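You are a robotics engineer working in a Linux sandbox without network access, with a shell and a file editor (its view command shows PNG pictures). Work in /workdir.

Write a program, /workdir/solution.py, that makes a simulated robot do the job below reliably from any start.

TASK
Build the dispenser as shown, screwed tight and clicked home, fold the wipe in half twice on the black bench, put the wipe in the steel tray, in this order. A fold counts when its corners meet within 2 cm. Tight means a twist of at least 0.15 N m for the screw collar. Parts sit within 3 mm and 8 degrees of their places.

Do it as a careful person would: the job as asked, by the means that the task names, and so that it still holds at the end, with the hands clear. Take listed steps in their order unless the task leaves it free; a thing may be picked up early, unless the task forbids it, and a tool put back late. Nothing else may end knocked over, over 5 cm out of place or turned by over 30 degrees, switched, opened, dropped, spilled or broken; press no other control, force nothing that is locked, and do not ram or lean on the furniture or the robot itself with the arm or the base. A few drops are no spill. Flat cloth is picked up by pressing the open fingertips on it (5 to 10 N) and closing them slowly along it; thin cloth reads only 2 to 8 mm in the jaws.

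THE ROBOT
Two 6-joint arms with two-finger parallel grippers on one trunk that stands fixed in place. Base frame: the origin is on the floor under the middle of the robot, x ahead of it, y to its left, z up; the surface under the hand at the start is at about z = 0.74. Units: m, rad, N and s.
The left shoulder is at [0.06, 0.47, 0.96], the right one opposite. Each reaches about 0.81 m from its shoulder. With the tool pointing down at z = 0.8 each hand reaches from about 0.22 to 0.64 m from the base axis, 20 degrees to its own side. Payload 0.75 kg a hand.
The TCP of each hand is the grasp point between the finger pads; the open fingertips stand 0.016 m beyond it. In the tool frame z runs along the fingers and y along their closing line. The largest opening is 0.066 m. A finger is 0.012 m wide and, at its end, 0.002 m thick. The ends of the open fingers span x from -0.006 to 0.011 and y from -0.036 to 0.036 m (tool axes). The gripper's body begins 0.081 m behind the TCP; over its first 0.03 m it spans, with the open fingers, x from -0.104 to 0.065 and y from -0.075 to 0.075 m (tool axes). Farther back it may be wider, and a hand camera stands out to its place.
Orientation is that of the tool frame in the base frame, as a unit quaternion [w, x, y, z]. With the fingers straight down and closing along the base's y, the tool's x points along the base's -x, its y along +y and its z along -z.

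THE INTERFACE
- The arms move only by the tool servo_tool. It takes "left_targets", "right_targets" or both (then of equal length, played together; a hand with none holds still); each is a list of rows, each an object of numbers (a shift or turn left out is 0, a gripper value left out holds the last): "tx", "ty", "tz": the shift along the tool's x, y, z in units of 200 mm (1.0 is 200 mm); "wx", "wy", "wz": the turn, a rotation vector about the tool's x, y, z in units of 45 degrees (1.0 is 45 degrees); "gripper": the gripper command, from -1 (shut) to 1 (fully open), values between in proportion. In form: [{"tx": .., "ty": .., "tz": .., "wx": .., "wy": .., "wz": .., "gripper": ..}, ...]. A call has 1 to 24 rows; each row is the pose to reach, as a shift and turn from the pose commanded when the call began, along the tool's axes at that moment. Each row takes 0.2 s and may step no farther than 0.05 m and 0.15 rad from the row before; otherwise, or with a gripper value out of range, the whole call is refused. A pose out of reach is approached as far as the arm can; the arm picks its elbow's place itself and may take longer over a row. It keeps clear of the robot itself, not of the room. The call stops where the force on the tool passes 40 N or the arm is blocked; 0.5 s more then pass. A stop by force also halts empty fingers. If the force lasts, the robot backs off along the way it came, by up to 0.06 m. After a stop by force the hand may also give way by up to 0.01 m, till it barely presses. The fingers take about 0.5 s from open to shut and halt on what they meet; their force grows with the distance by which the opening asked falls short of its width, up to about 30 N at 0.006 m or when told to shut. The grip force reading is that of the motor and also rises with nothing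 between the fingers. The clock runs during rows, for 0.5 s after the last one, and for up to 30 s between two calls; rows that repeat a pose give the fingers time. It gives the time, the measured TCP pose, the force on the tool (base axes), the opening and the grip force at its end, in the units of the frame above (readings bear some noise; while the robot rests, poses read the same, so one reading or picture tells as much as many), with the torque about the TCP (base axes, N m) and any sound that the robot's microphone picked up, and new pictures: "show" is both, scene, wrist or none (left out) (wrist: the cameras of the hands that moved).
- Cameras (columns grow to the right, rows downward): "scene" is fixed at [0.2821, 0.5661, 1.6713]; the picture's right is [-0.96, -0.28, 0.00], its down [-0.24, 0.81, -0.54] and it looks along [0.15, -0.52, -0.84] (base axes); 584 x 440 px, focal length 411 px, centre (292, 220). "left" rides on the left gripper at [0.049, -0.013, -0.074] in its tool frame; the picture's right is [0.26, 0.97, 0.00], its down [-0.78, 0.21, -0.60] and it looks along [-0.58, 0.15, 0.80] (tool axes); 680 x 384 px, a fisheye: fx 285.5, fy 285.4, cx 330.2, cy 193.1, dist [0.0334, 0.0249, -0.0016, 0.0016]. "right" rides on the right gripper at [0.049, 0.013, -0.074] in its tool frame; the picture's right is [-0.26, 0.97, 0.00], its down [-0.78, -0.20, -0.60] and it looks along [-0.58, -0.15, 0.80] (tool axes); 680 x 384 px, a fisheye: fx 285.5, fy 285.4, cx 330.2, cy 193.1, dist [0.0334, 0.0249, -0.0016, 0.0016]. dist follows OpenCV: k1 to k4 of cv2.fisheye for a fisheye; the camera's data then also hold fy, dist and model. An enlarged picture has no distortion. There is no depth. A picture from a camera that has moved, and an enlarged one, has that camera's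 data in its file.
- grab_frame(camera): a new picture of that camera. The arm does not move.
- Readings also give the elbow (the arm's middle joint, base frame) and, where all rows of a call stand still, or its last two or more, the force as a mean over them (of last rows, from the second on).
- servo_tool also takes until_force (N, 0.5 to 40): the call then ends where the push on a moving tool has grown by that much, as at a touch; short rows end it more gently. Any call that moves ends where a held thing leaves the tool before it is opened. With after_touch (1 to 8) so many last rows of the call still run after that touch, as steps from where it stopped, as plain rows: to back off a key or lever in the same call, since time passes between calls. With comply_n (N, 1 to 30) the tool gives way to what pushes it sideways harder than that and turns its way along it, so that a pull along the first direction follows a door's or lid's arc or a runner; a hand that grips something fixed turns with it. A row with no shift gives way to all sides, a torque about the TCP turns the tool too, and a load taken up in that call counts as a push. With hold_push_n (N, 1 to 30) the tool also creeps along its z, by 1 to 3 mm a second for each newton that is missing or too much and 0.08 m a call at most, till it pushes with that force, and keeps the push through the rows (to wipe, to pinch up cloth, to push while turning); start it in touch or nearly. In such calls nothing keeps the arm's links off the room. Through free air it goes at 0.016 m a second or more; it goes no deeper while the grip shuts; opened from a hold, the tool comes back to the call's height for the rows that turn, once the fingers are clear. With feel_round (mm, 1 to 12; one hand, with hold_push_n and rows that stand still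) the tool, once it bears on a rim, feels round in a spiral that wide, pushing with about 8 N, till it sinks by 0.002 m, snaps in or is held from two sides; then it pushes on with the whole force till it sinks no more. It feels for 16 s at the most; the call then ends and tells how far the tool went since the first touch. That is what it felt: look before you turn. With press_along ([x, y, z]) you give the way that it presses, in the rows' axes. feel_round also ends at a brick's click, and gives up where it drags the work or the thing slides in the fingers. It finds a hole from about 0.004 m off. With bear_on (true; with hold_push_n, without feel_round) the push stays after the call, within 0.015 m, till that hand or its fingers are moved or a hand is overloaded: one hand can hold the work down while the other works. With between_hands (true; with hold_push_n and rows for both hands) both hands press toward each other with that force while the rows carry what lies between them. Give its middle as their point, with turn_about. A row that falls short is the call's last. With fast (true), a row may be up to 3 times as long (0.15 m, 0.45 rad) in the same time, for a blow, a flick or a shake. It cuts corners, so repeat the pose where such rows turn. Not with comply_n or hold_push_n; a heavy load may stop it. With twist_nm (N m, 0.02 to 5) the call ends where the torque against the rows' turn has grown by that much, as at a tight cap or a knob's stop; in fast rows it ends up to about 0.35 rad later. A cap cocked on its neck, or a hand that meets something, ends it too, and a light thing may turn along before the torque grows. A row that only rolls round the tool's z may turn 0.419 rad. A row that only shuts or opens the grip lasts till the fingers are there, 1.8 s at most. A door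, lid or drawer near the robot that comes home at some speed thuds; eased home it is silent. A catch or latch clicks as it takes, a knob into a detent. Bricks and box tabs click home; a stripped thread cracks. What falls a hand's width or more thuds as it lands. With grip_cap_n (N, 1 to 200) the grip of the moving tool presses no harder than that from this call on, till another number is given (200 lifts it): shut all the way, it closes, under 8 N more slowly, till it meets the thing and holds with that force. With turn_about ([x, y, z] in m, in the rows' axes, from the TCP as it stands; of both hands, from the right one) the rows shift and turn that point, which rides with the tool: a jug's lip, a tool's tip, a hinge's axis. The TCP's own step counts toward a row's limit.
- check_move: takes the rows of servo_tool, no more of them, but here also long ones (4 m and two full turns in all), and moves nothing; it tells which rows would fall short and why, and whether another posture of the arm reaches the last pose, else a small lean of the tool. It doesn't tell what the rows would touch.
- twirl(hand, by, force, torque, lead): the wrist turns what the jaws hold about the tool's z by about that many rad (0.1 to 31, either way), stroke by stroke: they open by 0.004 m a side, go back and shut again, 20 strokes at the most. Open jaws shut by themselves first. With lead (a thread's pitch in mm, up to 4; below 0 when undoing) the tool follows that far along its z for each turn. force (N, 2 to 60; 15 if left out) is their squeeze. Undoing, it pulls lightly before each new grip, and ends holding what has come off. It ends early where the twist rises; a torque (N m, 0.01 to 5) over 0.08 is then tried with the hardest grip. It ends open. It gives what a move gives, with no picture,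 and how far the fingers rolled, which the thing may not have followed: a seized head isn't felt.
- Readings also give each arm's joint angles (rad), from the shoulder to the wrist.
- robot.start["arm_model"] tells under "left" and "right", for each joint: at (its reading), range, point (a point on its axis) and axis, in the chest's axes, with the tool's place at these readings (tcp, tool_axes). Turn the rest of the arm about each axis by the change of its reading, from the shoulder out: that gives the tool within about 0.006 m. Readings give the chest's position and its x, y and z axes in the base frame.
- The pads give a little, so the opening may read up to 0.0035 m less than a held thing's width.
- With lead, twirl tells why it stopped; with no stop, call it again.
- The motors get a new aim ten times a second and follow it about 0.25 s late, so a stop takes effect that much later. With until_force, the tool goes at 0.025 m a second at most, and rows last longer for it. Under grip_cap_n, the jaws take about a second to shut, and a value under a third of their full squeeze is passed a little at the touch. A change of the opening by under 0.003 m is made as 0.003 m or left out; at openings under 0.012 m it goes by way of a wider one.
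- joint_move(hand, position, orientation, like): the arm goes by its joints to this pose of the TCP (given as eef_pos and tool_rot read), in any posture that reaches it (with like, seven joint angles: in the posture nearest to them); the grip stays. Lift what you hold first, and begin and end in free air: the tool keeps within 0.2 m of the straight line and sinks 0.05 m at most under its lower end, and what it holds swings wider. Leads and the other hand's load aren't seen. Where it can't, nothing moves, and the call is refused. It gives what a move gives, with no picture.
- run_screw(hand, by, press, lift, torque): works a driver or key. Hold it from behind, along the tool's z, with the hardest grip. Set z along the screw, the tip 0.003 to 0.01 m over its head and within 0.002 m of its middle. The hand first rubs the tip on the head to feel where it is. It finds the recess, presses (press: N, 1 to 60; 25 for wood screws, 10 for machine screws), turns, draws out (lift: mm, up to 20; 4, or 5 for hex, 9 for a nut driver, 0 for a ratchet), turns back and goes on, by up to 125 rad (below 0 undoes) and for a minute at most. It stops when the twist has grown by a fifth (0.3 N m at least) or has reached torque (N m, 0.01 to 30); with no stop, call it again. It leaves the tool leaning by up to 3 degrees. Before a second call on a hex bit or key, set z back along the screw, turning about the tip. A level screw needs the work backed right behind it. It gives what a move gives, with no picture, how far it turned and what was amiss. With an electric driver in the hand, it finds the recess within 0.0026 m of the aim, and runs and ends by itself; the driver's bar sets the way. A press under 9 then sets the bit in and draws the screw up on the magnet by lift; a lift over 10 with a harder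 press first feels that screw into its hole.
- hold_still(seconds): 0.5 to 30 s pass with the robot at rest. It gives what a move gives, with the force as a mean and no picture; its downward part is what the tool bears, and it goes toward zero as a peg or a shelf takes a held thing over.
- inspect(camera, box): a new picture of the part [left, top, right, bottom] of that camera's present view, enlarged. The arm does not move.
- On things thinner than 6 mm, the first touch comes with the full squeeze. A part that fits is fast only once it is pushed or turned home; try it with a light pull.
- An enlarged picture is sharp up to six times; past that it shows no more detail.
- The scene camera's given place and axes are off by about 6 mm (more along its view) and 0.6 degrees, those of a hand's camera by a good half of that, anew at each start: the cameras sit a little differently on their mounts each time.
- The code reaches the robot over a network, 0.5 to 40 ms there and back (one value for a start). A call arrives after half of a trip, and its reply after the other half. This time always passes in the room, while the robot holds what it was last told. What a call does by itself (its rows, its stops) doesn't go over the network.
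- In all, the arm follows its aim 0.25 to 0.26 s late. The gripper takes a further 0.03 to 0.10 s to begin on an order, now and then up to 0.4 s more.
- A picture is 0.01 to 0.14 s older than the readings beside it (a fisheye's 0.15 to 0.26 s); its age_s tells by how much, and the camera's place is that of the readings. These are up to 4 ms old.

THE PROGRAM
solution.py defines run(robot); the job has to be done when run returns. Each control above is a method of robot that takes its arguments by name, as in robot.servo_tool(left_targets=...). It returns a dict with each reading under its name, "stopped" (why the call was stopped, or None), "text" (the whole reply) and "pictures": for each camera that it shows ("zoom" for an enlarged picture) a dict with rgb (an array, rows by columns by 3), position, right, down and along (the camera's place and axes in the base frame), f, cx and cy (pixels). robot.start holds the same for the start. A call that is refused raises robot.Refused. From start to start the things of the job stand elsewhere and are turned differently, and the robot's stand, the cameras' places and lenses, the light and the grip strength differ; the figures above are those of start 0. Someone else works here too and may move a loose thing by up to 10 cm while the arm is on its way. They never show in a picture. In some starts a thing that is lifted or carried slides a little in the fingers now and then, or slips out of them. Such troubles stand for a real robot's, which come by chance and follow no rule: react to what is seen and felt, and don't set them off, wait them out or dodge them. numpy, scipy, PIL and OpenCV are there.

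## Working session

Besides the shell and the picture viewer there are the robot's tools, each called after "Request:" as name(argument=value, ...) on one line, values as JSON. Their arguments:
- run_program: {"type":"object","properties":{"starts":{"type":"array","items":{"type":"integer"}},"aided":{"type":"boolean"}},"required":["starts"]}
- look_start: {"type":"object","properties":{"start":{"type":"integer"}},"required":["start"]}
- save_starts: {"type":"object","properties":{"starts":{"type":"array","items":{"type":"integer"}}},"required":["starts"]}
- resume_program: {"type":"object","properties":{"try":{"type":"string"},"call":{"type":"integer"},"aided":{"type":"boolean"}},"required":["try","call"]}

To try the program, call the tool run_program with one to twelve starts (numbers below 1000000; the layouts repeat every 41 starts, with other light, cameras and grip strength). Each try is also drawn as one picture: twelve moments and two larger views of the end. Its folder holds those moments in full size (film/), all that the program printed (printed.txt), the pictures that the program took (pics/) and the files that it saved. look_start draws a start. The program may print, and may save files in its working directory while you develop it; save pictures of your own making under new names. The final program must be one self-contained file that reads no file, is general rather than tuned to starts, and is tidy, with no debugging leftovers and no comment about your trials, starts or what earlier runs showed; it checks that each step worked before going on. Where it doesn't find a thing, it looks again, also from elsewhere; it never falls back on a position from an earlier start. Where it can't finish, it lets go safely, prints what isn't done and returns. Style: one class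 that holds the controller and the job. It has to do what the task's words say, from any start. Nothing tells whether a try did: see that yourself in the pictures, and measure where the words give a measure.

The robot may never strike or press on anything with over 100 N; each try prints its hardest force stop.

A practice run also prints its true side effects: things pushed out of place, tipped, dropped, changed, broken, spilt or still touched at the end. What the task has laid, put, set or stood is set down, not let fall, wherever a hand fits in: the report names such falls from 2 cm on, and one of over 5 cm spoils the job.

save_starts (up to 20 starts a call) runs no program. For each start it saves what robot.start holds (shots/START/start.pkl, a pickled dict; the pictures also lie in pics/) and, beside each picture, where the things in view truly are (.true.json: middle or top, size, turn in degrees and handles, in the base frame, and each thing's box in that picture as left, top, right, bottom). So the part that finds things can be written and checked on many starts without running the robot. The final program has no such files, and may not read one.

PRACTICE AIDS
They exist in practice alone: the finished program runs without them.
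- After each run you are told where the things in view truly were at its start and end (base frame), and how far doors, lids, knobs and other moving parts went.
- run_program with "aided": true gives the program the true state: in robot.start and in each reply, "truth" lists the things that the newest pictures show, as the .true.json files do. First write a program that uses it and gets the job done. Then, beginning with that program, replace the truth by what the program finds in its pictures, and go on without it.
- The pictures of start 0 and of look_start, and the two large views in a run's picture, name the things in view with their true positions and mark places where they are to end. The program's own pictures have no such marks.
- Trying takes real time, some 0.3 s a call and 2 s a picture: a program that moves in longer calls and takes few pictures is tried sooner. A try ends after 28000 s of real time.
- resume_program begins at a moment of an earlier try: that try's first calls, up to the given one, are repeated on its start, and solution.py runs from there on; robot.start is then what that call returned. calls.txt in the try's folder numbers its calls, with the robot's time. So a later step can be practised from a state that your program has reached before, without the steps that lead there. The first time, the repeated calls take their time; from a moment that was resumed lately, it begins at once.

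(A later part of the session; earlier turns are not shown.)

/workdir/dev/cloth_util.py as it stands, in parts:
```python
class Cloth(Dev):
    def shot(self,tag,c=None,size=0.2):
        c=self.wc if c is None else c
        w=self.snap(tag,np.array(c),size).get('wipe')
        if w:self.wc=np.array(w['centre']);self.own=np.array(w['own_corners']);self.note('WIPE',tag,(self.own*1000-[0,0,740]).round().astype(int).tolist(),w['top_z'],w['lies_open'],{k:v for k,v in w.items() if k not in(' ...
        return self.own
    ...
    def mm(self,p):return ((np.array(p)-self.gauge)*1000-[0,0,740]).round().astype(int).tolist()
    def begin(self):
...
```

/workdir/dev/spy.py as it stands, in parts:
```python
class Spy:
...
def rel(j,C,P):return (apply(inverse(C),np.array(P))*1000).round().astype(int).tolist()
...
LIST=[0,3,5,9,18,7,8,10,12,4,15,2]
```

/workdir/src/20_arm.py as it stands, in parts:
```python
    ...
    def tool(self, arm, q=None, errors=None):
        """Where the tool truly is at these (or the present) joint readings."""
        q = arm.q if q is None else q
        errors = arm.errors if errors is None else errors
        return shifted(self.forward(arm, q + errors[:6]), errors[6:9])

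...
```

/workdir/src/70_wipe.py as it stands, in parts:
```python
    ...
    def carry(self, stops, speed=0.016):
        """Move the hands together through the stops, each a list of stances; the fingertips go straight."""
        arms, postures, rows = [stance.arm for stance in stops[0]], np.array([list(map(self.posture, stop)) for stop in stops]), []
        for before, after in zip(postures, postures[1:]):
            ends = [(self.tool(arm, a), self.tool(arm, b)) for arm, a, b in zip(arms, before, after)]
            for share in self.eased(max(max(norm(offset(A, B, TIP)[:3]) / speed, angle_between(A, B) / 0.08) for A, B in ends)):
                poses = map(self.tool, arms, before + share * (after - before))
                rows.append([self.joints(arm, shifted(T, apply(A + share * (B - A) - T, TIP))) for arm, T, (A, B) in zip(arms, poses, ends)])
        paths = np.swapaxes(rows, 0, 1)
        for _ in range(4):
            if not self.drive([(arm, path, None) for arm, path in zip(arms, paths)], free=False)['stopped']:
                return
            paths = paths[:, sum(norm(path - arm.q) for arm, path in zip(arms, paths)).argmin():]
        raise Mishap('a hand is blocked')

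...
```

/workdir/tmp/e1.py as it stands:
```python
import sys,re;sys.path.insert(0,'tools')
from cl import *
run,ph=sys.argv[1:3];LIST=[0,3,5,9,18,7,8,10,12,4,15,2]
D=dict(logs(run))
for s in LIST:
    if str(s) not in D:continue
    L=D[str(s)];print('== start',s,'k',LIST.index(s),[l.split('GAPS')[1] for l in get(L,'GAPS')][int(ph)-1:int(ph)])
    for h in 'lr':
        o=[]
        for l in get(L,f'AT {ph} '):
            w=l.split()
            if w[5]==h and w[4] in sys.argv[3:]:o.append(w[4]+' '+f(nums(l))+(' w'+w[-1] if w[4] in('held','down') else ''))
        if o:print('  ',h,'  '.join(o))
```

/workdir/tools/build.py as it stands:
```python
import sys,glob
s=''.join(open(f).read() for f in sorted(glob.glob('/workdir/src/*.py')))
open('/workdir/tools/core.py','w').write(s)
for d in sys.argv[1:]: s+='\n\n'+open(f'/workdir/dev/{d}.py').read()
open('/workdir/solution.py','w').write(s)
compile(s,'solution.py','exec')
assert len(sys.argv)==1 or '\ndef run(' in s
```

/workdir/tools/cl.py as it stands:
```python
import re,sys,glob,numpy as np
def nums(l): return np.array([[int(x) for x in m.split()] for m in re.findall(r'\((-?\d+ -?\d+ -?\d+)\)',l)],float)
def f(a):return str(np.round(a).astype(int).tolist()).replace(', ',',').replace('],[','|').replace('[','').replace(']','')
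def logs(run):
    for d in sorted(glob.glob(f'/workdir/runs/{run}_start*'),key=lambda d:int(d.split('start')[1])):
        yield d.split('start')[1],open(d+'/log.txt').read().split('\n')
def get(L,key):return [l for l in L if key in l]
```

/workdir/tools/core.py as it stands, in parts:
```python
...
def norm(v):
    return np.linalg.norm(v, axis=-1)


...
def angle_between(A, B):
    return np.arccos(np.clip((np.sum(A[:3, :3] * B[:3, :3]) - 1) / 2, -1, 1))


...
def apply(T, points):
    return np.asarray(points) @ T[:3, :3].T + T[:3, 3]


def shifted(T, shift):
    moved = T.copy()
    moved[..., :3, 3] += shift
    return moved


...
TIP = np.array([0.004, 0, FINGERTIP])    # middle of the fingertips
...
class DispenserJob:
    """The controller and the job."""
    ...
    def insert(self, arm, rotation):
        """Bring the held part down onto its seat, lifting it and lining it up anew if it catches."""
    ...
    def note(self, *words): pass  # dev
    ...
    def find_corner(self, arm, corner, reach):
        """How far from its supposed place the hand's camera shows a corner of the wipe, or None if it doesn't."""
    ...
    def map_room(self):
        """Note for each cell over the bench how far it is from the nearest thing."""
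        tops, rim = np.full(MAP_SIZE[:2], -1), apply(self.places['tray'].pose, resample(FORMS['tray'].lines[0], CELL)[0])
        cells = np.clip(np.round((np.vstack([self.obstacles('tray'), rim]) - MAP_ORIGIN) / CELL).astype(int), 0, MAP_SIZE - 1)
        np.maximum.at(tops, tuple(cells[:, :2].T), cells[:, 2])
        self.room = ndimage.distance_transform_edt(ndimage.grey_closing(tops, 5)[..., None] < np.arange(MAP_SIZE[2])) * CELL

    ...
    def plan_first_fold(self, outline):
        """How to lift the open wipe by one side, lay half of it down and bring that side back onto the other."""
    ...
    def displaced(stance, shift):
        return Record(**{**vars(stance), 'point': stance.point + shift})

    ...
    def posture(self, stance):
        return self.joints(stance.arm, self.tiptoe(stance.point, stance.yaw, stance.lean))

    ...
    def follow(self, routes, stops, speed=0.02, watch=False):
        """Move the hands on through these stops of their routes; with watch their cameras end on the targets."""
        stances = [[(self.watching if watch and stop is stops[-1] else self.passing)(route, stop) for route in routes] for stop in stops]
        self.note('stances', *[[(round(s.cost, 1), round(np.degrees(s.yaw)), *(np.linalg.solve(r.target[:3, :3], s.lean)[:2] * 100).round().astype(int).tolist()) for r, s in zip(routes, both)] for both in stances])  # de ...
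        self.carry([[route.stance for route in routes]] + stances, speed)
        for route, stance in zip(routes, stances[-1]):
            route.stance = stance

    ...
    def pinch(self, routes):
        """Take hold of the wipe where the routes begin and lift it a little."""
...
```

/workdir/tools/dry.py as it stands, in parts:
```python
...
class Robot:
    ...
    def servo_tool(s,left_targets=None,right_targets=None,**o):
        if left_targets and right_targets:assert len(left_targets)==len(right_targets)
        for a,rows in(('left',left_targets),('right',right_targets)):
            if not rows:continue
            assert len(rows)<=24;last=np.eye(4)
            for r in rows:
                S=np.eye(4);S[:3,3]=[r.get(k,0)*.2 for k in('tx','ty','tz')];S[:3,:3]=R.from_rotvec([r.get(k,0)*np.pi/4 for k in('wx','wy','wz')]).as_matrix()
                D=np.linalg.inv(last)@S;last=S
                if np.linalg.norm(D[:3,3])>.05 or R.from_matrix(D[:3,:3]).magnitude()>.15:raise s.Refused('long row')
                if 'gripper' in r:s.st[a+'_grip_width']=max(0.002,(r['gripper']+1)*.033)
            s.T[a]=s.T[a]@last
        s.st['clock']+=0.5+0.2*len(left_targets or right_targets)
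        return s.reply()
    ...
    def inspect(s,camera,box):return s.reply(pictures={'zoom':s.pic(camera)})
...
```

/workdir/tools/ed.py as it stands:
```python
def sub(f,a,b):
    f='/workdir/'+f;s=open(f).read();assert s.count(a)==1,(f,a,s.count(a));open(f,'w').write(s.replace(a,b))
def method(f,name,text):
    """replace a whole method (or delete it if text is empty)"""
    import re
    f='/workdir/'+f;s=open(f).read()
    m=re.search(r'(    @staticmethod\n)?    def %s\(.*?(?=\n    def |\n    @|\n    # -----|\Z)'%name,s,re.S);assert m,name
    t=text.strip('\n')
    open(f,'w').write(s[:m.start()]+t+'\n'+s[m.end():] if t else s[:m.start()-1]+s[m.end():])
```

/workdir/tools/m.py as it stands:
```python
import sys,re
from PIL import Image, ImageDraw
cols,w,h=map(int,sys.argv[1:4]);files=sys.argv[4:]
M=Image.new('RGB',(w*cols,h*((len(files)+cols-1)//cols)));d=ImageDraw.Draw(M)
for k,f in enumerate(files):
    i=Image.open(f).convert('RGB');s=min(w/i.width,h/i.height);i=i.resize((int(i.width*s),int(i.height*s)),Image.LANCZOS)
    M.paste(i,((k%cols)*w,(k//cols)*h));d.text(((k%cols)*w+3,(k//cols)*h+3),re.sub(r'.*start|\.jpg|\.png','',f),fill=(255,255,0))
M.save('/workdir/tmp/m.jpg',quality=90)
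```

View /workdir/tmp/m.jpg

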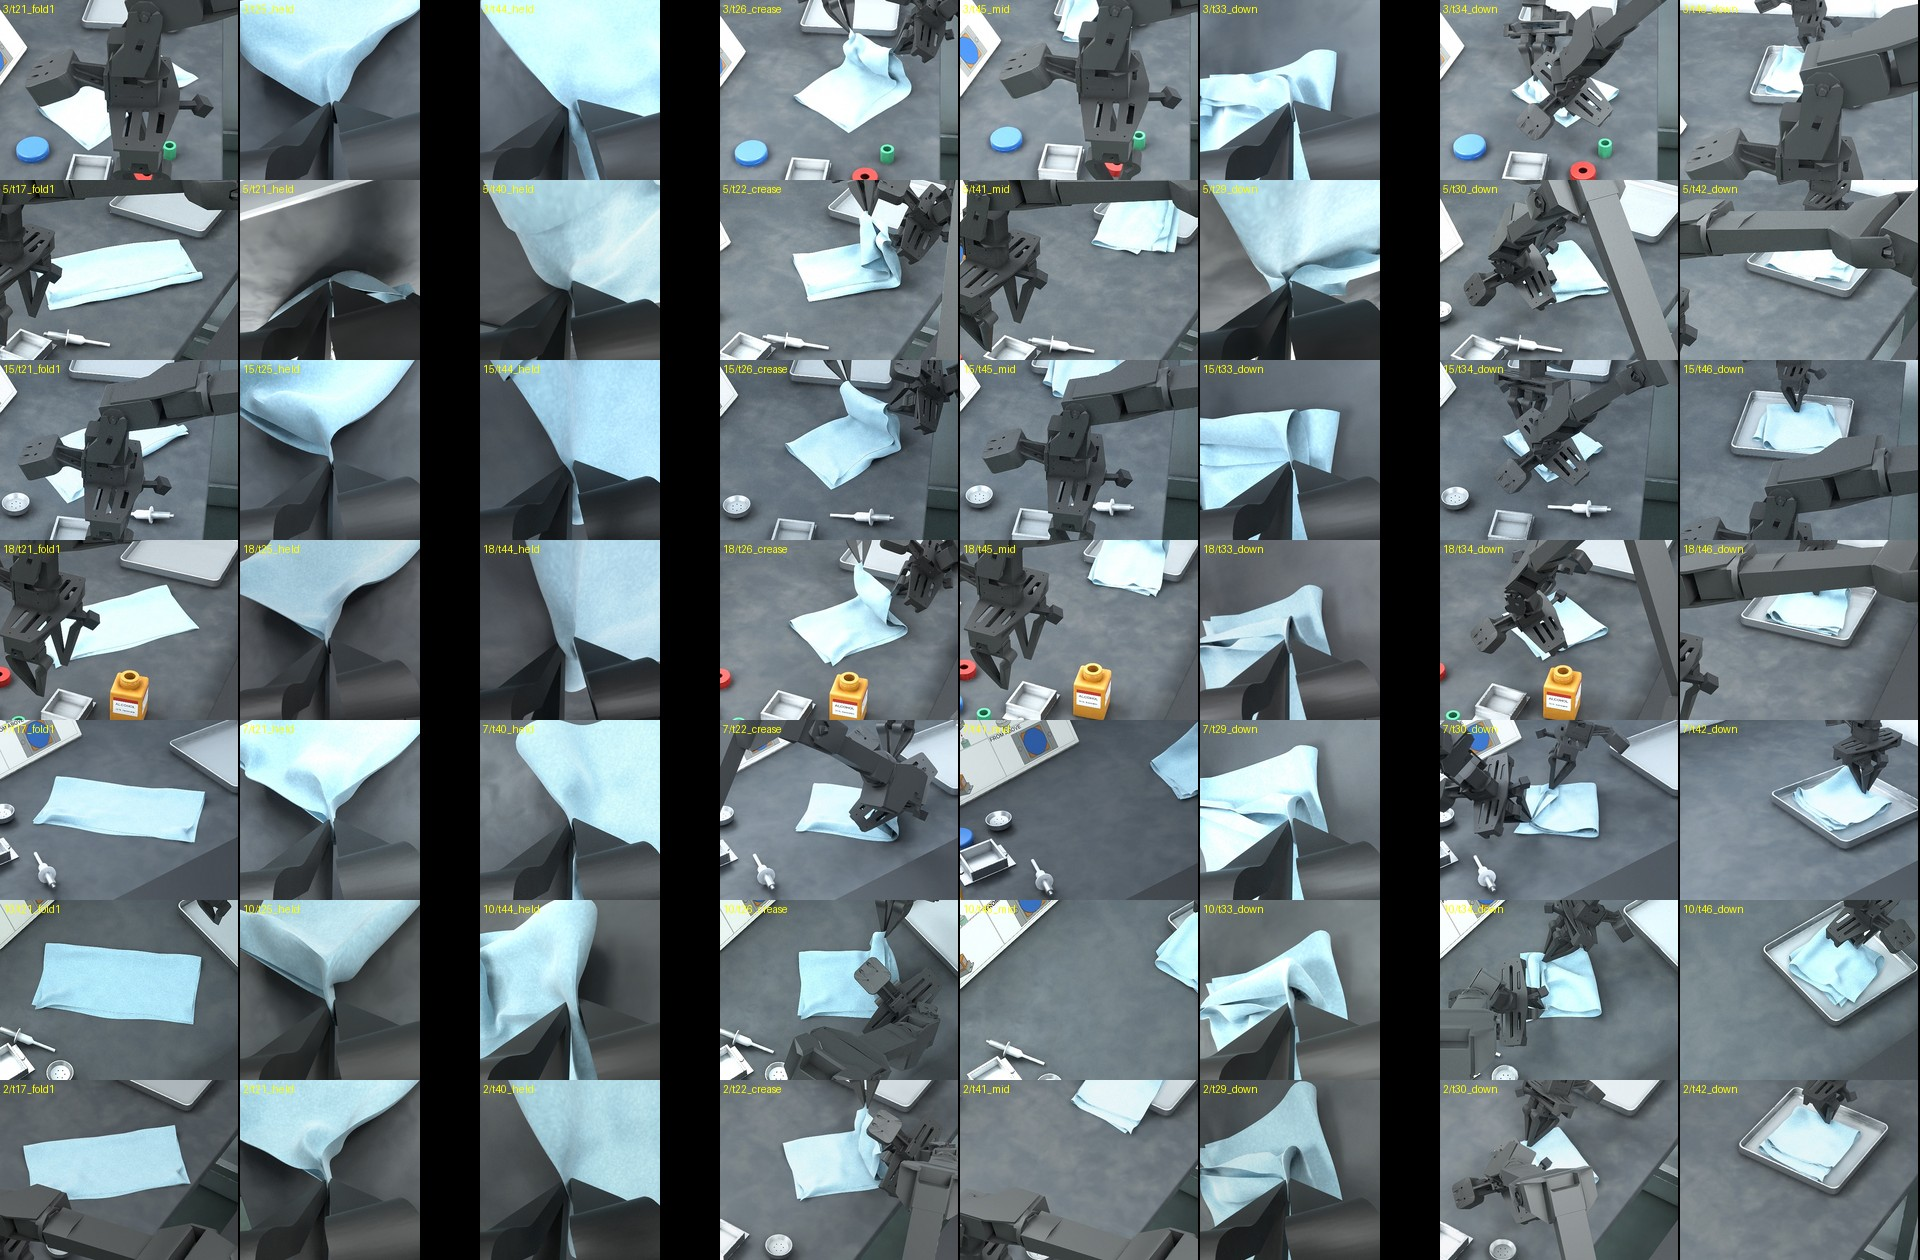

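```bash
cd /workdir && python tmp/e1.py 028 1 held down open laid iron2; python tools/m.py 8 240 180 $(for s in 0 3 5 9 18 7 8 10 12 4 15 2; do ls runs/028_start$s/t*_down.jpg | head -2;  ls runs/028_start$s/t*_laid.jpg | head -2; done); for s in 0 3 5 9 18 7 8 10 12 4 15 2; do grep -h stances runs/028_start$s/log.txt | sed -n 3p; done
```

```text
== start 0 k 0 [' fold1 (280 288 14 14 282 291)']
   l held 17,16,31|12,9,28 w1.8  down 12,15,19|7,7,16|5,-1,1 w1.4  open 13,15,19|5,6,2|5,-1,1  laid 5,16,60|5,6,2|5,-1,1  iron2 -10,-8,48|-65,-30,9|-53,-35,4
   r held 23,12,35|17,8,32 w1.4  down 15,14,20|6,9,18|-9,3,1 w1.4  open 14,14,20|3,9,3|-9,3,1  laid 13,15,65|3,9,3|-9,3,1  iron2 -7,-9,52|8,60,3|-2,50,1
== start 3 k 1 [' fold1 (285 290 8 8 292 297)']
   l held 18,15,31|9,6,32 w1.8  down 11,19,14|4,12,23|-4,4,1 w1.8  open 10,17,14|6,11,5|-5,4,1  laid 6,17,63|6,11,5|-5,4,1  iron2 -9,-7,48|-21,8,2|-25,2,1
   r held 14,17,29|4,8,31 w2.2  down 14,14,21|4,6,22|0,3,1 w2.2  open 14,16,20|-2,3,8|-3,3,1  laid 15,13,64|-2,3,8|-3,3,1  iron2 -8,-8,47|-11,12,3|-4,8,1
== start 5 k 2 [' fold1 (292 294 8 9 296 297)']
   l held 24,12,32|20,6,34 w1.8  down 11,18,15|8,12,25|1,2,1 w1.8  open 11,17,15|5,7,7|0,3,1  laid 7,15,66|5,7,7|0,3,1
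   r held 17,17,28|8,11,29 w2.2  down 14,16,20|8,10,12|0,3,1 w2.0  open 14,16,19|6,5,5|0,3,1  laid 14,15,65|6,5,5|0,3,1
== start 9 k 3 [' fold1 (294 294 12 15 301 302)']
   l held 20,14,35|12,9,41 w1.5  down 10,19,13|3,12,18|5,3,1 w1.5  open 9,15,14|3,8,3|5,3,1  laid 8,16,65|3,8,3|5,3,1  iron2 -8,-7,50|-27,46,1|-13,41,1
   r held 10,22,34|7,18,30 w1.5  down 14,15,19|10,12,15|-6,3,1 w1.5  open 13,16,19|8,7,2|-7,3,1  laid 14,12,63|8,7,2|-7,3,1  iron2 -7,-9,52|-41,-35,1|-53,-34,-2
== start 18 k 4 [' fold1 (293 296 3 17 300 302)']
   l held 18,15,32|12,8,37 w1.7  down 11,19,14|4,10,16|5,-1,1 w1.7  open 10,17,14|-2,5,2|5,-1,1  laid 5,17,63|-2,5,2|5,-1,1  iron2 -10,-7,49|-35,0,2|-20,-7,1
   r held 14,18,33|7,9,29 w1.7  down 14,15,20|11,12,6|-3,2,1 w1.7  open 13,14,19|4,3,2|-3,2,1  laid 13,13,63|4,3,2|-3,2,1  iron2 -8,-9,50|-1,10,1|1,8,1
== start 7 k 5 [' fold1 (292 298 6 10 296 301)']
   l held 21,19,34|12,11,35 w1.9  down 13,18,19|4,8,20|3,1,1 w1.9  open 13,18,19|-6,4,4|3,1,1  laid 6,16,61|-6,4,4|3,1,1
   r held 14,17,32|5,8,32 w2.3  down 14,15,22|3,8,22|-1,1,1 w1.5  open 13,15,20|-3,7,1|-1,1,1  laid 15,13,67|-3,7,1|-1,1,1
== start 8 k 6 [' fold1 (292 290 8 24 305 302)']
   l held 17,18,36|6,9,34 w2.2  down 12,20,18|2,9,20|0,0,1 w2.2  open 10,20,17|-4,9,2|0,0,1  laid 5,16,63|-6,10,3|0,0,1  iron2 -9,-8,47|-86,-23,1|-69,-40,1
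   r held 17,20,31|9,15,32 w1.9  down 15,15,20|11,11,18|1,1,1 w1.5  open 14,15,19|9,4,2|1,1,1  laid 16,14,65|9,4,2|1,1,1  iron2 -8,-8,44|-7,44,1|0,49,1
== start 10 k 7 [' fold1 (294 293 4 13 302 301)']
   l held 16,17,33|9,9,35 w1.7  down 10,19,13|3,12,15|3,1,1 w1.4  open 8,18,13|0,9,6|3,1,1  laid 8,16,65|0,9,6|3,1,1  iron2 -9,-8,48|-15,10,2|-5,2,1
   r held 12,24,29|4,17,31 w1.9  down 14,15,20|10,13,12|-2,1,1 w1.7  open 13,15,20|4,5,2|-2,1,1  laid 14,15,65|4,5,2|-2,1,1  iron2 -7,-7,47|0,-1,1|-3,0,1
== start 12 k 8 [' fold1 (302 302 3 18 290 290)']
   l held 23,11,28|22,12,26 w0.8  down 17,16,19|1,3,1|15,17,15 w0.1  open 15,15,20|1,3,1|16,14,2  laid 42,21,51|1,3,1|16,13,3
   r held 30,19,31|13,7,25 w1.8  down 14,14,21|-1,1,1|4,4,8 w1.7  open 14,14,21|-1,1,1|-1,1,4  laid 14,12,67|-1,1,1|-1,1,4
== start 4 k 9 [' fold1 (291 292 15 9 300 301)']
   l held 13,19,31|4,11,31 w1.8  down 12,20,18|2,11,16|0,5,1 w1.5  open 10,19,16|3,12,2|1,4,1  laid 7,17,62|3,12,2|1,4,1  iron2 -8,-8,49|-66,-23,2|-69,-30,1
   r held 15,20,29|8,11,31 w1.8  down 13,16,20|6,7,22|0,5,1 w1.8  open 13,15,20|13,9,4|1,5,1  laid 14,15,65|-4,5,7|1,5,1  iron2 -8,-8,48|0,53,3|-14,47,1
== start 15 k 10 [' fold1 (293 289 23 9 301 298)']
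   l held 19,17,33|13,8,32 w1.9  down 13,16,16|8,9,15|0,4,1 w1.5  open 12,15,16|4,14,2|0,4,1  laid 8,15,68|4,14,2|0,4,1  iron2 -10,-7,49|-1,14,4|-3,5,1
   r held 23,14,33|17,9,32 w1.9  down 15,15,21|10,11,20|0,6,1 w1.9  open 14,14,21|7,10,20|0,6,1  laid 14,13,65|-13,2,6|0,6,1  iron2 -7,-10,49|-23,-2,9|-3,4,1
== start 2 k 11 [' fold1 (295 298 4 7 299 302)']
   l held 20,17,32|9,8,31 w2.1  down 13,17,20|3,9,19|1,1,1 w2.1  open 12,18,20|1,7,12|1,1,1  laid 5,16,63|-4,6,1|1,1,1
   r held 18,21,30|10,10,32 w1.8  down 14,17,23|8,7,24|1,1,1 w1.6  open 14,18,22|4,2,2|1,0,1  laid 15,14,67|4,2,2|1,0,1
34 79s stances ((0.1000 -96 30 0) (0.0000 5 0 15)) ((0.1000 -90 15 0) (0.0000 -1 0 0))
33 79s stances ((0.1000 -96 15 0) (0.0000 5 0 15)) ((0.1000 -90 15 0) (0.0000 -1 0 0))
35 81s stances ((0.1000 -96 15 0) (0.0000 5 0 15)) ((0.1000 -90 15 0) (0.0000 -1 0 0))
34 78s stances ((0.1000 -96 15 0) (0.0000 5 0 15)) ((0.1000 -90 15 0) (0.0000 0 0 0))
37 84s stances ((0.1000 -96 15 0) (0.0000 5 0 15)) ((0.1000 -90 15 0) (0.0000 0 0 0))
33 79s stances ((0.2000 -96 30 0) (0.0000 5 0 15)) ((0.2000 -91 15 0) (0.0000 0 0 0))
35 81s stances ((0.1000 -96 30 15) (0.0000 5 0 15)) ((0.1000 -90 15 0) (0.0000 0 0 0))
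37 82s stances ((0.1000 -96 15 0) (0.0000 5 0 15)) ((0.1000 -90 15 0) (0.0000 -1 0 0))
48 102s stances ((0.6000 5 -60 -15) (0.0000 84 0 15)) ((1.8000 -1 -75 -15) (0.1000 89 0 0))
34 79s stances ((0.1000 -96 30 15) (0.0000 5 0 15)) ((0.1000 -90 15 0) (0.0000 -1 0 0))
34 80s stances ((0.1000 -96 15 0) (0.0000 5 0 15)) ((0.1000 -90 15 0) (0.0000 0 0 0))
35 81s stances ((0.2000 -96 30 0) (0.0000 5 0 15)) ((0.2000 -90 15 0) (0.0000 -1 0 0))
```

View /workdir/tmp/m.jpg

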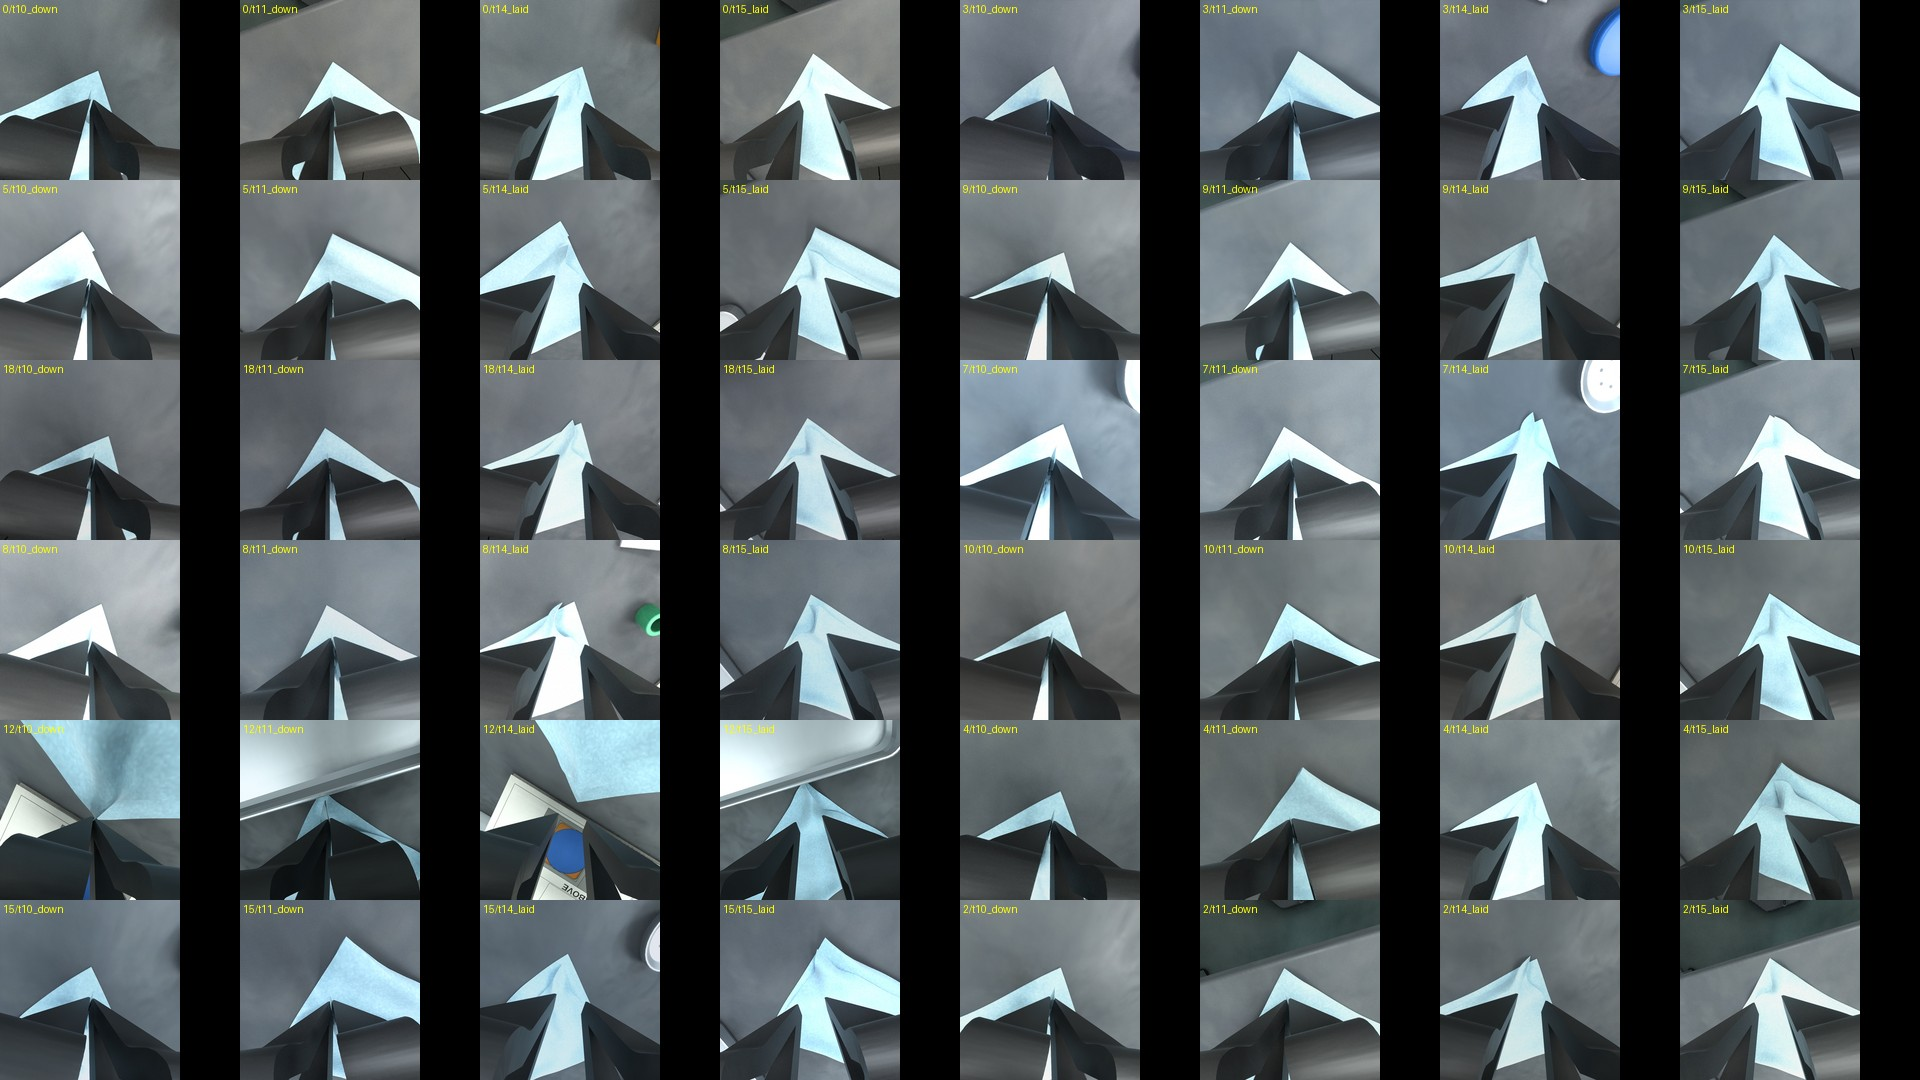

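```bash
cd /workdir && grep -h -o "WIPE [a-z0-9]*" runs/0{19,20,21,22,23,24}*/log.txt | sort | uniq -c; grep -E "WIPE (hang|high|up|lift)" runs/0{19,20,21,22,23,24}*/log.txt | cut -c6-150 | head -50; grep -h SEEN runs/028_start{3,5,15,4,9,0,18}/log.txt | awk '{$1="";print}' | cut -c1-140
```

```text
     47 WIPE 
     96 WIPE close
     80 WIPE crease
    139 WIPE down
     10 WIPE drag
     12 WIPE fold1
     10 WIPE fold2
    263 WIPE held
     10 WIPE hover
    186 WIPE laid
     22 WIPE mid
     20 WIPE path
     21 WIPE stop0
     21 WIPE stop1
     21 WIPE stop2
     21 WIPE stop3
     12 WIPE stop4
    107 WIPE top
     10 WIPE tray
 73s SEEN left vision [-25.5 12.7] truth [-26.2 13.7 1. ]
 74s SEEN right vision [-12.7 -7.8] truth [ 5.7 -7. 1. ]
 78s SEEN left vision [-0. 2.1] truth [-0.7 3.8 1. ]
 79s SEEN right vision [-17. 2.1] truth [0. 2.9 1. ]
 179s SEEN left vision [-10.7 -14.6] truth [-4.8 -7.9 2. ] [-11.8 -11.5 1. ]
 180s SEEN right vision [-12. 14.] truth
 183s SEEN left vision [ 1.5 -0.5] truth [5.9 6.5 2. ] [-1. 2.9 1. ]
 184s SEEN right vision [3.6 0. ] truth
 75s SEEN left vision [-22.6 19.8] truth [-8.6 18.9 1. ]
 76s SEEN right vision [ -8.5 -14.1] truth [ 7.7 -13.6 1. ]
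 80s SEEN left vision [-14.1 4.2] truth [0.7 3.4 1. ]
 81s SEEN right vision [-16.3 2.8] truth [0. 2.7 1. ]
 146s SEEN left vision [-33.1 9.4] truth [-13.9 33.1 6. ] [-15.7 27.6 1. ]
 147s SEEN right vision [-35.9 -6.8] truth
 150s SEEN left vision [-7.6 -8.1] truth [ 1.6 15.6 4. ] [-0.9 9.5 1. ]
 151s SEEN right vision [9.1 9.8] truth
 74s SEEN left vision [52.1 21.2] truth [-31.8 16.1 1. ]
 75s SEEN right vision [-16.3 -9.9] truth [16.3 -5.8 1. ]
 79s SEEN left vision [-2.1 6.4] truth [0. 5.1 1. ]
 80s SEEN right vision None truth [0. 5.1 1. ]
 186s SEEN left vision [-12.7 -17. ] truth [-10.3 -11. 5. ] [-19. -12.8 1. ]
 188s SEEN right vision [-16.2 19.2] truth
 191s SEEN left vision [-2. 1.6] truth [-0.4 7.5 5. ] [-6.2 5.4 1. ]
 192s SEEN right vision [ 3.7 -0.4] truth
 73s SEEN left vision None truth [-13.4 10.7 1. ]
 74s SEEN right vision [-8.5 -3.5] truth [21.3 -1.1 1. ]
 78s SEEN left vision [-1.4 4.2] truth [-0.7 4.1 1. ]
 79s SEEN right vision [-26.9 3.5] truth [0. 4.8 1. ]
 161s SEEN left vision [ 1.2 -33.4] truth [ 6. -32.4 2. ] [ -1. -33.6 1. ]
 162s SEEN right vision [-26.6 38.4] truth
 166s SEEN left vision [-0.1 3.2] truth [4.8 4.8 2. ] [-2.2 3.5 1. ]
 167s SEEN right vision [-19. 1.8] truth
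 72s SEEN left vision [-11.3 7.8] truth [-9.5 8.6 1. ]
 73s SEEN right vision [-29.7 -1.4] truth [-28.6 -0.4 1. ]
 77s SEEN left vision [0.7 2.1] truth [4. 3.3 1. ]
 78s SEEN right vision [0. 2.1] truth [-0.3 2.7 1. ]
 73s SEEN left vision [45.3 16.3] truth [-5.7 8.7 1. ]
 74s SEEN right vision [-20.5 -8.5] truth [-22.7 -8.3 1. ]
 78s SEEN left vision [-4. 0.7] truth [0. 0.1 1. ]
 79s SEEN right vision [ 0. -0.7] truth [-2.2 0.3 1. ]
 161s SEEN left vision [-21.1 -10.1] truth [-4.2 -2.5 2. ] [4.6 6.5 1. ]
 162s SEEN right vision [-14.9 -5.5] truth
 166s SEEN left vision [-15.5 -13.9] truth [-4.4 -5.7 2. ] [4.5 3.3 1. ]
 167s SEEN right vision [3.1 0.5] truth
 78s SEEN left vision [-12. 9.9] truth [-9.2 8.6 1. ]
 79s SEEN right vision [-21.9 -9.9] truth [-22.6 -7.6 1. ]
 82s SEEN left vision [1.4 0.7] truth [ 5. -0.6 1. ]
 84s SEEN right vision [-4.2 0. ] truth [-4.2 1.6 1. ]
 171s SEEN left vision [ -4.8 -31.9] truth [ 1.1 -32.7 2. ] [ -7.3 -18.2 1. ]
 172s SEEN right vision [-22. 34.] truth
 176s SEEN left vision [-0.1 0.9] truth [5.1 0.3 2. ] [-2.5 15.4 1. ]
 177s SEEN right vision [ 3. -0.5] truthgrep: runs/023*/log.txt: No such file or directory
grep: runs/023*/log.txt: No such file or directory
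```

```bash
cd /workdir && export OMP_NUM_THREADS=1 OPENBLAS_NUM_THREADS=1
cat > dev/cloth11.py <<'E'
def drive(j,moves,**o):
    if getattr(j,'fast',False):o['fast']=True
    return DispenserJob.drive(j,moves,**o)
Cloth.drive=drive
def go(j,pts,speed=0.02,watch=False):
    j.fast=speed>0.045
    j.follow(j.routes,[(x,j.y,z,0.8 if z>0.11 else 0.4,0,0,1) for x,z in pts],speed,watch);j.fast=False
def span(j):return norm(apply(j.tool(j.left),TIP)-apply(j.tool(j.right),TIP))
def low(j,tag,pic=True):
    if pic:j.shot(tag,(j.routes[0].target[:3,3]+j.routes[1].target[:3,3])/2+Z*0.08,0.2)
    else:j.robot.inspect(camera='scene',box=[0.,0.,584.,440.]);j.calls+=1
    c=j.own+j.gauge;c=c[np.argsort(c[:,2])[:2]];out=[c[np.argmin(norm(c-r.target[:3,3]))] for r in j.routes]
    j.note('LOW',tag,*[(rel(j,r.target,apply(j.tool(r.arm),TIP)),rel(j,r.target,p)) for r,p in zip(j.routes,out)]);return out
def shake(j):
    moves=[]
    for r in j.routes:moves.append((r.arm,np.array([j.posture(j.displaced(r.stance,r.target[:3,0]*d)) for d in (0.04,-0.01,0.05,-0.01,0.04,0,0,0,0,0)]),None))
    j.fast=True;j.drive(moves,free=False);j.fast=False
def land(j,v,mirror=False):
    top,path,speed=[(0.29,[(0.04,0.22),(0.15,0.125)],0.02),(0.325,[(0.16,0.125)],0.02),(0.325,[(0.16,0.125)],0.044),(0.35,[(0.17,0.125)],0.085),(0.32,[(0.08,0.26),(0.19,0.125)],0.044),(0.325,[(0.16,0.125)],0.02)][v]
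    m=(lambda x:0.15-x) if mirror else (lambda x:x)
    go(j,[(m(-0.03),top)],0.025)
    if v==5:shake(j)
    go(j,[(m(x),z) for x,z in path],speed)
def main(j,robot):
    L,R=j.arms;j.robot=Spy(robot,j);j.begin();k=LIST.index(j.layout);j.map_room()
    j.phase=1;p=j.plan_first_fold(j.wipe);j.note('PLAN',p.cost,j.mm(p.result));routes=j.routes=p.routes;j.pinch(routes)
    j.y=0.013;go(j,[(-0.03,0.29)]);low(j,'hang290');go(j,[(-0.03,0.325)]);low(j,'hang325')
    if k%2:
        for j.y in (0.02,0.016,0.012,0.008,0.004):
            go(j,[(-0.03,0.325)],0.004);j.note('SPAN',0.303-2*j.y,span(j),[a.width for a in j.arms],[a.q-j.posture(r.stance) for a,r in zip(j.arms,routes)])
        low(j,'taut');j.y=(0.303-span(j))/2+0.003;go(j,[(-0.03,0.325)],0.004);j.note('SPAN',0.303-2*j.y,span(j));low(j,'eased')
    home=[r.target.copy() for r in routes]
    for rep in range(9):
        v=(rep+k//2)%6;land(j,v);out=low(j,'land%d'%v)
        d=np.array([(q-r.target[:3,3])*[1,1,0] for q,r in zip(out,routes)]);ax=routes[0].target[:3,0];a=np.outer(d@ax,ax)
        if norm(d).max()<0.09:
            for r,s in zip(routes,a+(d-a).mean(0)):r.target=shifted(r.target,s)
            go(j,[(0.07,0.072)],0.025,True);res=[]
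            for r in routes:
                m=j.find_corner(r.arm,r.target,0.05);c=j.own+j.gauge;c=c[c[:,2]<0.77];t=c[np.argmin(norm(c-r.target[:3,3]))]-r.target[:3,3]
                res.append(None if m is None else ((t-m)@r.target[:3,:3]*1000).round().astype(int).tolist())
            j.note('TUCK',rep,v,res)
            for r,T in zip(routes,home):r.target=T
        else:j.note('TUCK',rep,v,'far')
        go(j,[(0.15,0.14)],0.03);land(j,2,True)
E
python tools/build.py cache util cloth_util spy cloth11 && for s in 3; do timeout 500 python tools/dry.py $s | tail -5; grep -E "TUCK|Trace|Error|PLAN|SPAN" tmp/dry/log.txt | cut -c1-200;  grep stances tmp/dry/log.txt | cut -c1-200 | sed -n 8,30p; done
```

```text
r R.from_matrix(D[:3,:3]).magnitude()>.15:raise s.Refused('long row')
                                                                              ^^^^^^^^^^^^^^^^^^^^^^^^^^^
Robot.Refused: long row

4 7s PLAN 10.7937 ((524 129 0) (310 -85 0) (412 -188 0) (627 27 0))
32 45s SPAN 0.2630 0.2617 (0.0020 0.0020) ([ -5.9 -13.4   6.1   5.5  -2.7  -5.2] [ -3.8 -10.1   6.    3.4  -2.8  -3.2])
33 46s SPAN 0.2710 0.2732 (0.0020 0.0020) ([ 6.2  7.6 -7.3 -1.3  2.2  5.8] [ 5.9  7.1 -9.6 -7.7  2.9  6.2])
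34 47s SPAN 0.2790 0.2826 (0.0020 0.0020) ([  6.2 -13.4   6.1  -1.3   2.2   5.8] [ -3.8 -10.1   6.    3.4  -2.8  -3.2])
35 48s SPAN 0.2870 0.2921 (0.0020 0.0020) ([ 6.2  7.6 -7.3 -1.3  2.2  5.8] [  5.9 -10.1   6.   -7.7  -2.8   6.2])
36 49s SPAN 0.2950 0.2986 (0.0020 0.0020) ([  6.2 -13.4   3.4  -1.3   2.2   5.8] [ -3.8 -10.1   6.    3.4  -2.8  -3.2])
38 51s SPAN 0.2926 0.2899
42 56s TUCK 0 0 far
48 69s TUCK 1 1 far
54 81s TUCK 2 2 far
58 91s Traceback (most recent call last):
37 49s stances ((0.2000 -136 45 15) (0.0000 45 0 15))
39 51s stances ((0.1000 -136 30 0) (0.0000 45 0 15))
40 52s stances ((0.3000 -136 45 0) (0.0000 45 0 15)) ((1.1000 -136 90 15) (0.0000 45 0 15))
42 56s stances ((1.0000 -136 90 15) (0.0000 45 0 15))
43 57s stances ((2.1000 -136 120 0) (0.0000 45 0 15))
44 59s stances ((0.1000 -136 15 15) (0.0000 45 0 15))
45 63s stances ((0.2000 -136 45 15) (0.0000 45 0 15))
46 65s stances ((1.1000 -136 90 15) (0.0000 45 0 15))
48 69s stances ((1.0000 -136 90 15) (0.0000 45 0 15))
49 70s stances ((2.1000 -136 120 0) (0.0000 45 0 15))
50 73s stances ((0.1000 -136 15 15) (0.0000 45 0 15))
51 76s stances ((0.2000 -136 45 15) (0.0000 45 0 15))
52 79s stances ((1.1000 -136 90 15) (0.0000 45 0 15))
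54 81s stances ((1.0000 -136 90 15) (0.0000 45 0 15))
55 82s stances ((2.1000 -136 120 0) (0.0000 45 0 15))
56 84s stances ((0.1000 -136 15 15) (0.0000 45 0 15))
57 88s stances ((0.3000 -136 45 0) (0.1000 45 -15 15))
58 91s stances ((1.2000 -136 90 0) (0.0000 45 0 15))
    self.carry([[route.stance for route in routes]] + stances, speed)
```

```bash
cd /workdir && export OMP_NUM_THREADS=1 OPENBLAS_NUM_THREADS=1 && python - <<'E'
import sys;sys.path.insert(0,'tools')
from ed import *
sub('tools/dry.py',"if np.linalg.norm(D[:3,3])>.05 or R.from_matrix(D[:3,:3]).magnitude()>.15:","if max(np.linalg.norm(D[:3,3])/.05,R.from_matrix(D[:3,:3]).magnitude()/.15)>(3 if o.get('fast') else 1):")
sub('src/70_wipe.py',"angle_between(A, B) / 0.08)","angle_between(A, B) / max(0.08, 2.4 * speed))")
sub('dev/cloth11.py',"""    m=(lambda x:0.15-x) if mirror else (lambda x:x)
""","""    m=(lambda x:0.09-x) if mirror else (lambda x:x)
    if mirror:path=[(0.09,0.2)]
""")
sub('dev/cloth11.py',"go(j,[(0.15,0.14)],0.03);land","go(j,[(0.12,0.14)],0.03);land")
E
python tools/build.py cache util cloth_util spy cloth11 && for s in 3; do timeout 500 python tools/dry.py $s | tail -5; grep -E "TUCK|Trace|Error|PLAN" tmp/dry/log.txt | cut -c1-200; done; grep -B12 Traceback runs/028_start8/log.txt | cut -c1-260;  grep -B8 Traceback runs/028_start12/log.txt | cut -c1-260; grep -A14 Traceback runs/028_start12/log.txt | cut -c1-160; grep PLAN runs/028_start{8,12}/log.txt
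```

```text
4 7s PLAN 10.7937 ((524 129 0) (310 -85 0) (412 -188 0) (627 27 0))
42 56s TUCK 0 0 far
48 67s TUCK 1 1 far
54 78s TUCK 2 2 far
60 88s TUCK 3 3 far
66 99s TUCK 4 4 far
73 114s TUCK 5 5 far
79 125s TUCK 6 0 far
85 137s TUCK 7 1 far
91 147s TUCK 8 2 far
105 176s SEEN left vision [ -7.7 -38.7] truth [ -1.4 -39.    1. ] [-18.6 -11.4   1. ]
107 177s SEEN right vision None truth
107 177s stances ((1.5000 31 -5 70) (216.9000 125 10 70))
108 180s   !! servo_tool right hand out of reach, approached as far as the arm can: row 9 (row 9: joint 2 at its end (1 is at the shoulder); short by 0.004 m and 0.07 rad)
108 180s TIPS mid ((390 59 76) (432 -40 75)) WIDTH 1.9 2.2
109 180s WIPE mid ((403 179 1) (382 54 75) (427 -76 5) (432 182 1)) 0.8320 0.3700 {} #29
109 180s AT 2 mid l tip (119 -14 76) corners (8 -28 1) (127 -20 75) (-9 0 1) w 1.9
109 180s AT 2 mid r tip (223 110 75) corners (256 107 5) w 2.2
111 181s SEEN left vision [  1.4 -27.5] truth [  8.5 -27.9   1. ] [-8.7 -0.3  1. ]
113 182s SEEN right vision None truth
113 182s stances ((0.3000 71 70 45) (216.3000 85 40 45)) ((0.7000 73 60 45) (216.6000 83 30 45))
114 183s   !! servo_tool right hand out of reach, approached as far as the arm can: row 4 (row 4: joint 2 at its end (1 is at the shoulder); short by 0.009 m and 0.105 rad)
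114 183s Traceback (most recent call last):
93 164s stances ((1.1000 -7 45 45) (0.0000 -98 0 60)) ((0.2000 1 -15 55) (0.0000 -106 0 70)) ((0.3000 -4 -25 55) (1.2000 -84 -10 100))
95 172s TIPS crease ((355 -43 82) (416 -129 87)) WIDTH 2.3 1.9
96 172s WIPE crease ((564 -38 1) (324 -86 1) (419 -154 68) (551 -49 3)) 0.8430 0.3300 {} #22
96 172s AT 2 crease l tip (148 22 82) corners w 2.3
96 172s AT 2 crease r tip (152 24 87) corners (-20 3 1) (166 2 68) (-3 2 3) w 1.9
98 173s SEEN left vision [-15.1   5.2] truth
100 174s SEEN right vision None truth [-19.6   2.6   1. ] [-2.6  2.1  3. ]
100 174s stances ((2.8000 -9 25 115) (1.2000 -96 -20 70))
100 174s Traceback (most recent call last):
100 174s Traceback (most recent call last):
  File "solution.py", line 1989, in run
    try:main(j,robot)
        ~~~~^^^^^^^^^
  File "solution.py", line 2064, in main
    p=j.plan_second_fold(j.wipe,1500);j.note('PLAN',p.cost);j.fold(p)
                                                            ~~~~~~^^^
  File "solution.py", line 1867, in fold
    self.follow(routes, style.close[:-2], watch=True)
    ~~~~~~~~~~~^^^^^^^^^^^^^^^^^^^^^^^^^^^^^^^^^^^^^^
  File "solution.py", line 1809, in follow
    self.carry([[route.stance for route in routes]] + stances, speed)
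    ~~~~~~~~~~^^^^^^^^^^^^^^^^^^^^^^^^^^^^^^^^^^^^^^^^^^^^^^^^^^^^^^^
  File "solution.py", line 1800, in carry
    if not self.drive([(arm, path, None) for arm, path in zip(arms, paths)], free=False)['stopped']:
runs/028_start8/log.txt:4 8s PLAN 15.8799 ((528 170 0) (314 -44 0) (417 -147 0) (631 67 0))
runs/028_start8/log.txt:72 130s PLAN 1233.4501
runs/028_start8/log.txt:    p=j.plan_second_fold(j.wipe,1500);j.note('PLAN',p.cost);j.fold(p)
runs/028_start12/log.txt:4 8s PLAN 16.4936 ((416 -149 0) (631 66 0) (528 168 0) (314 -46 0))
runs/028_start12/log.txt:69 126s PLAN 190.3457
runs/028_start12/log.txt:    p=j.plan_second_fold(j.wipe,1500);j.note('PLAN',p.cost);j.fold(p)
```

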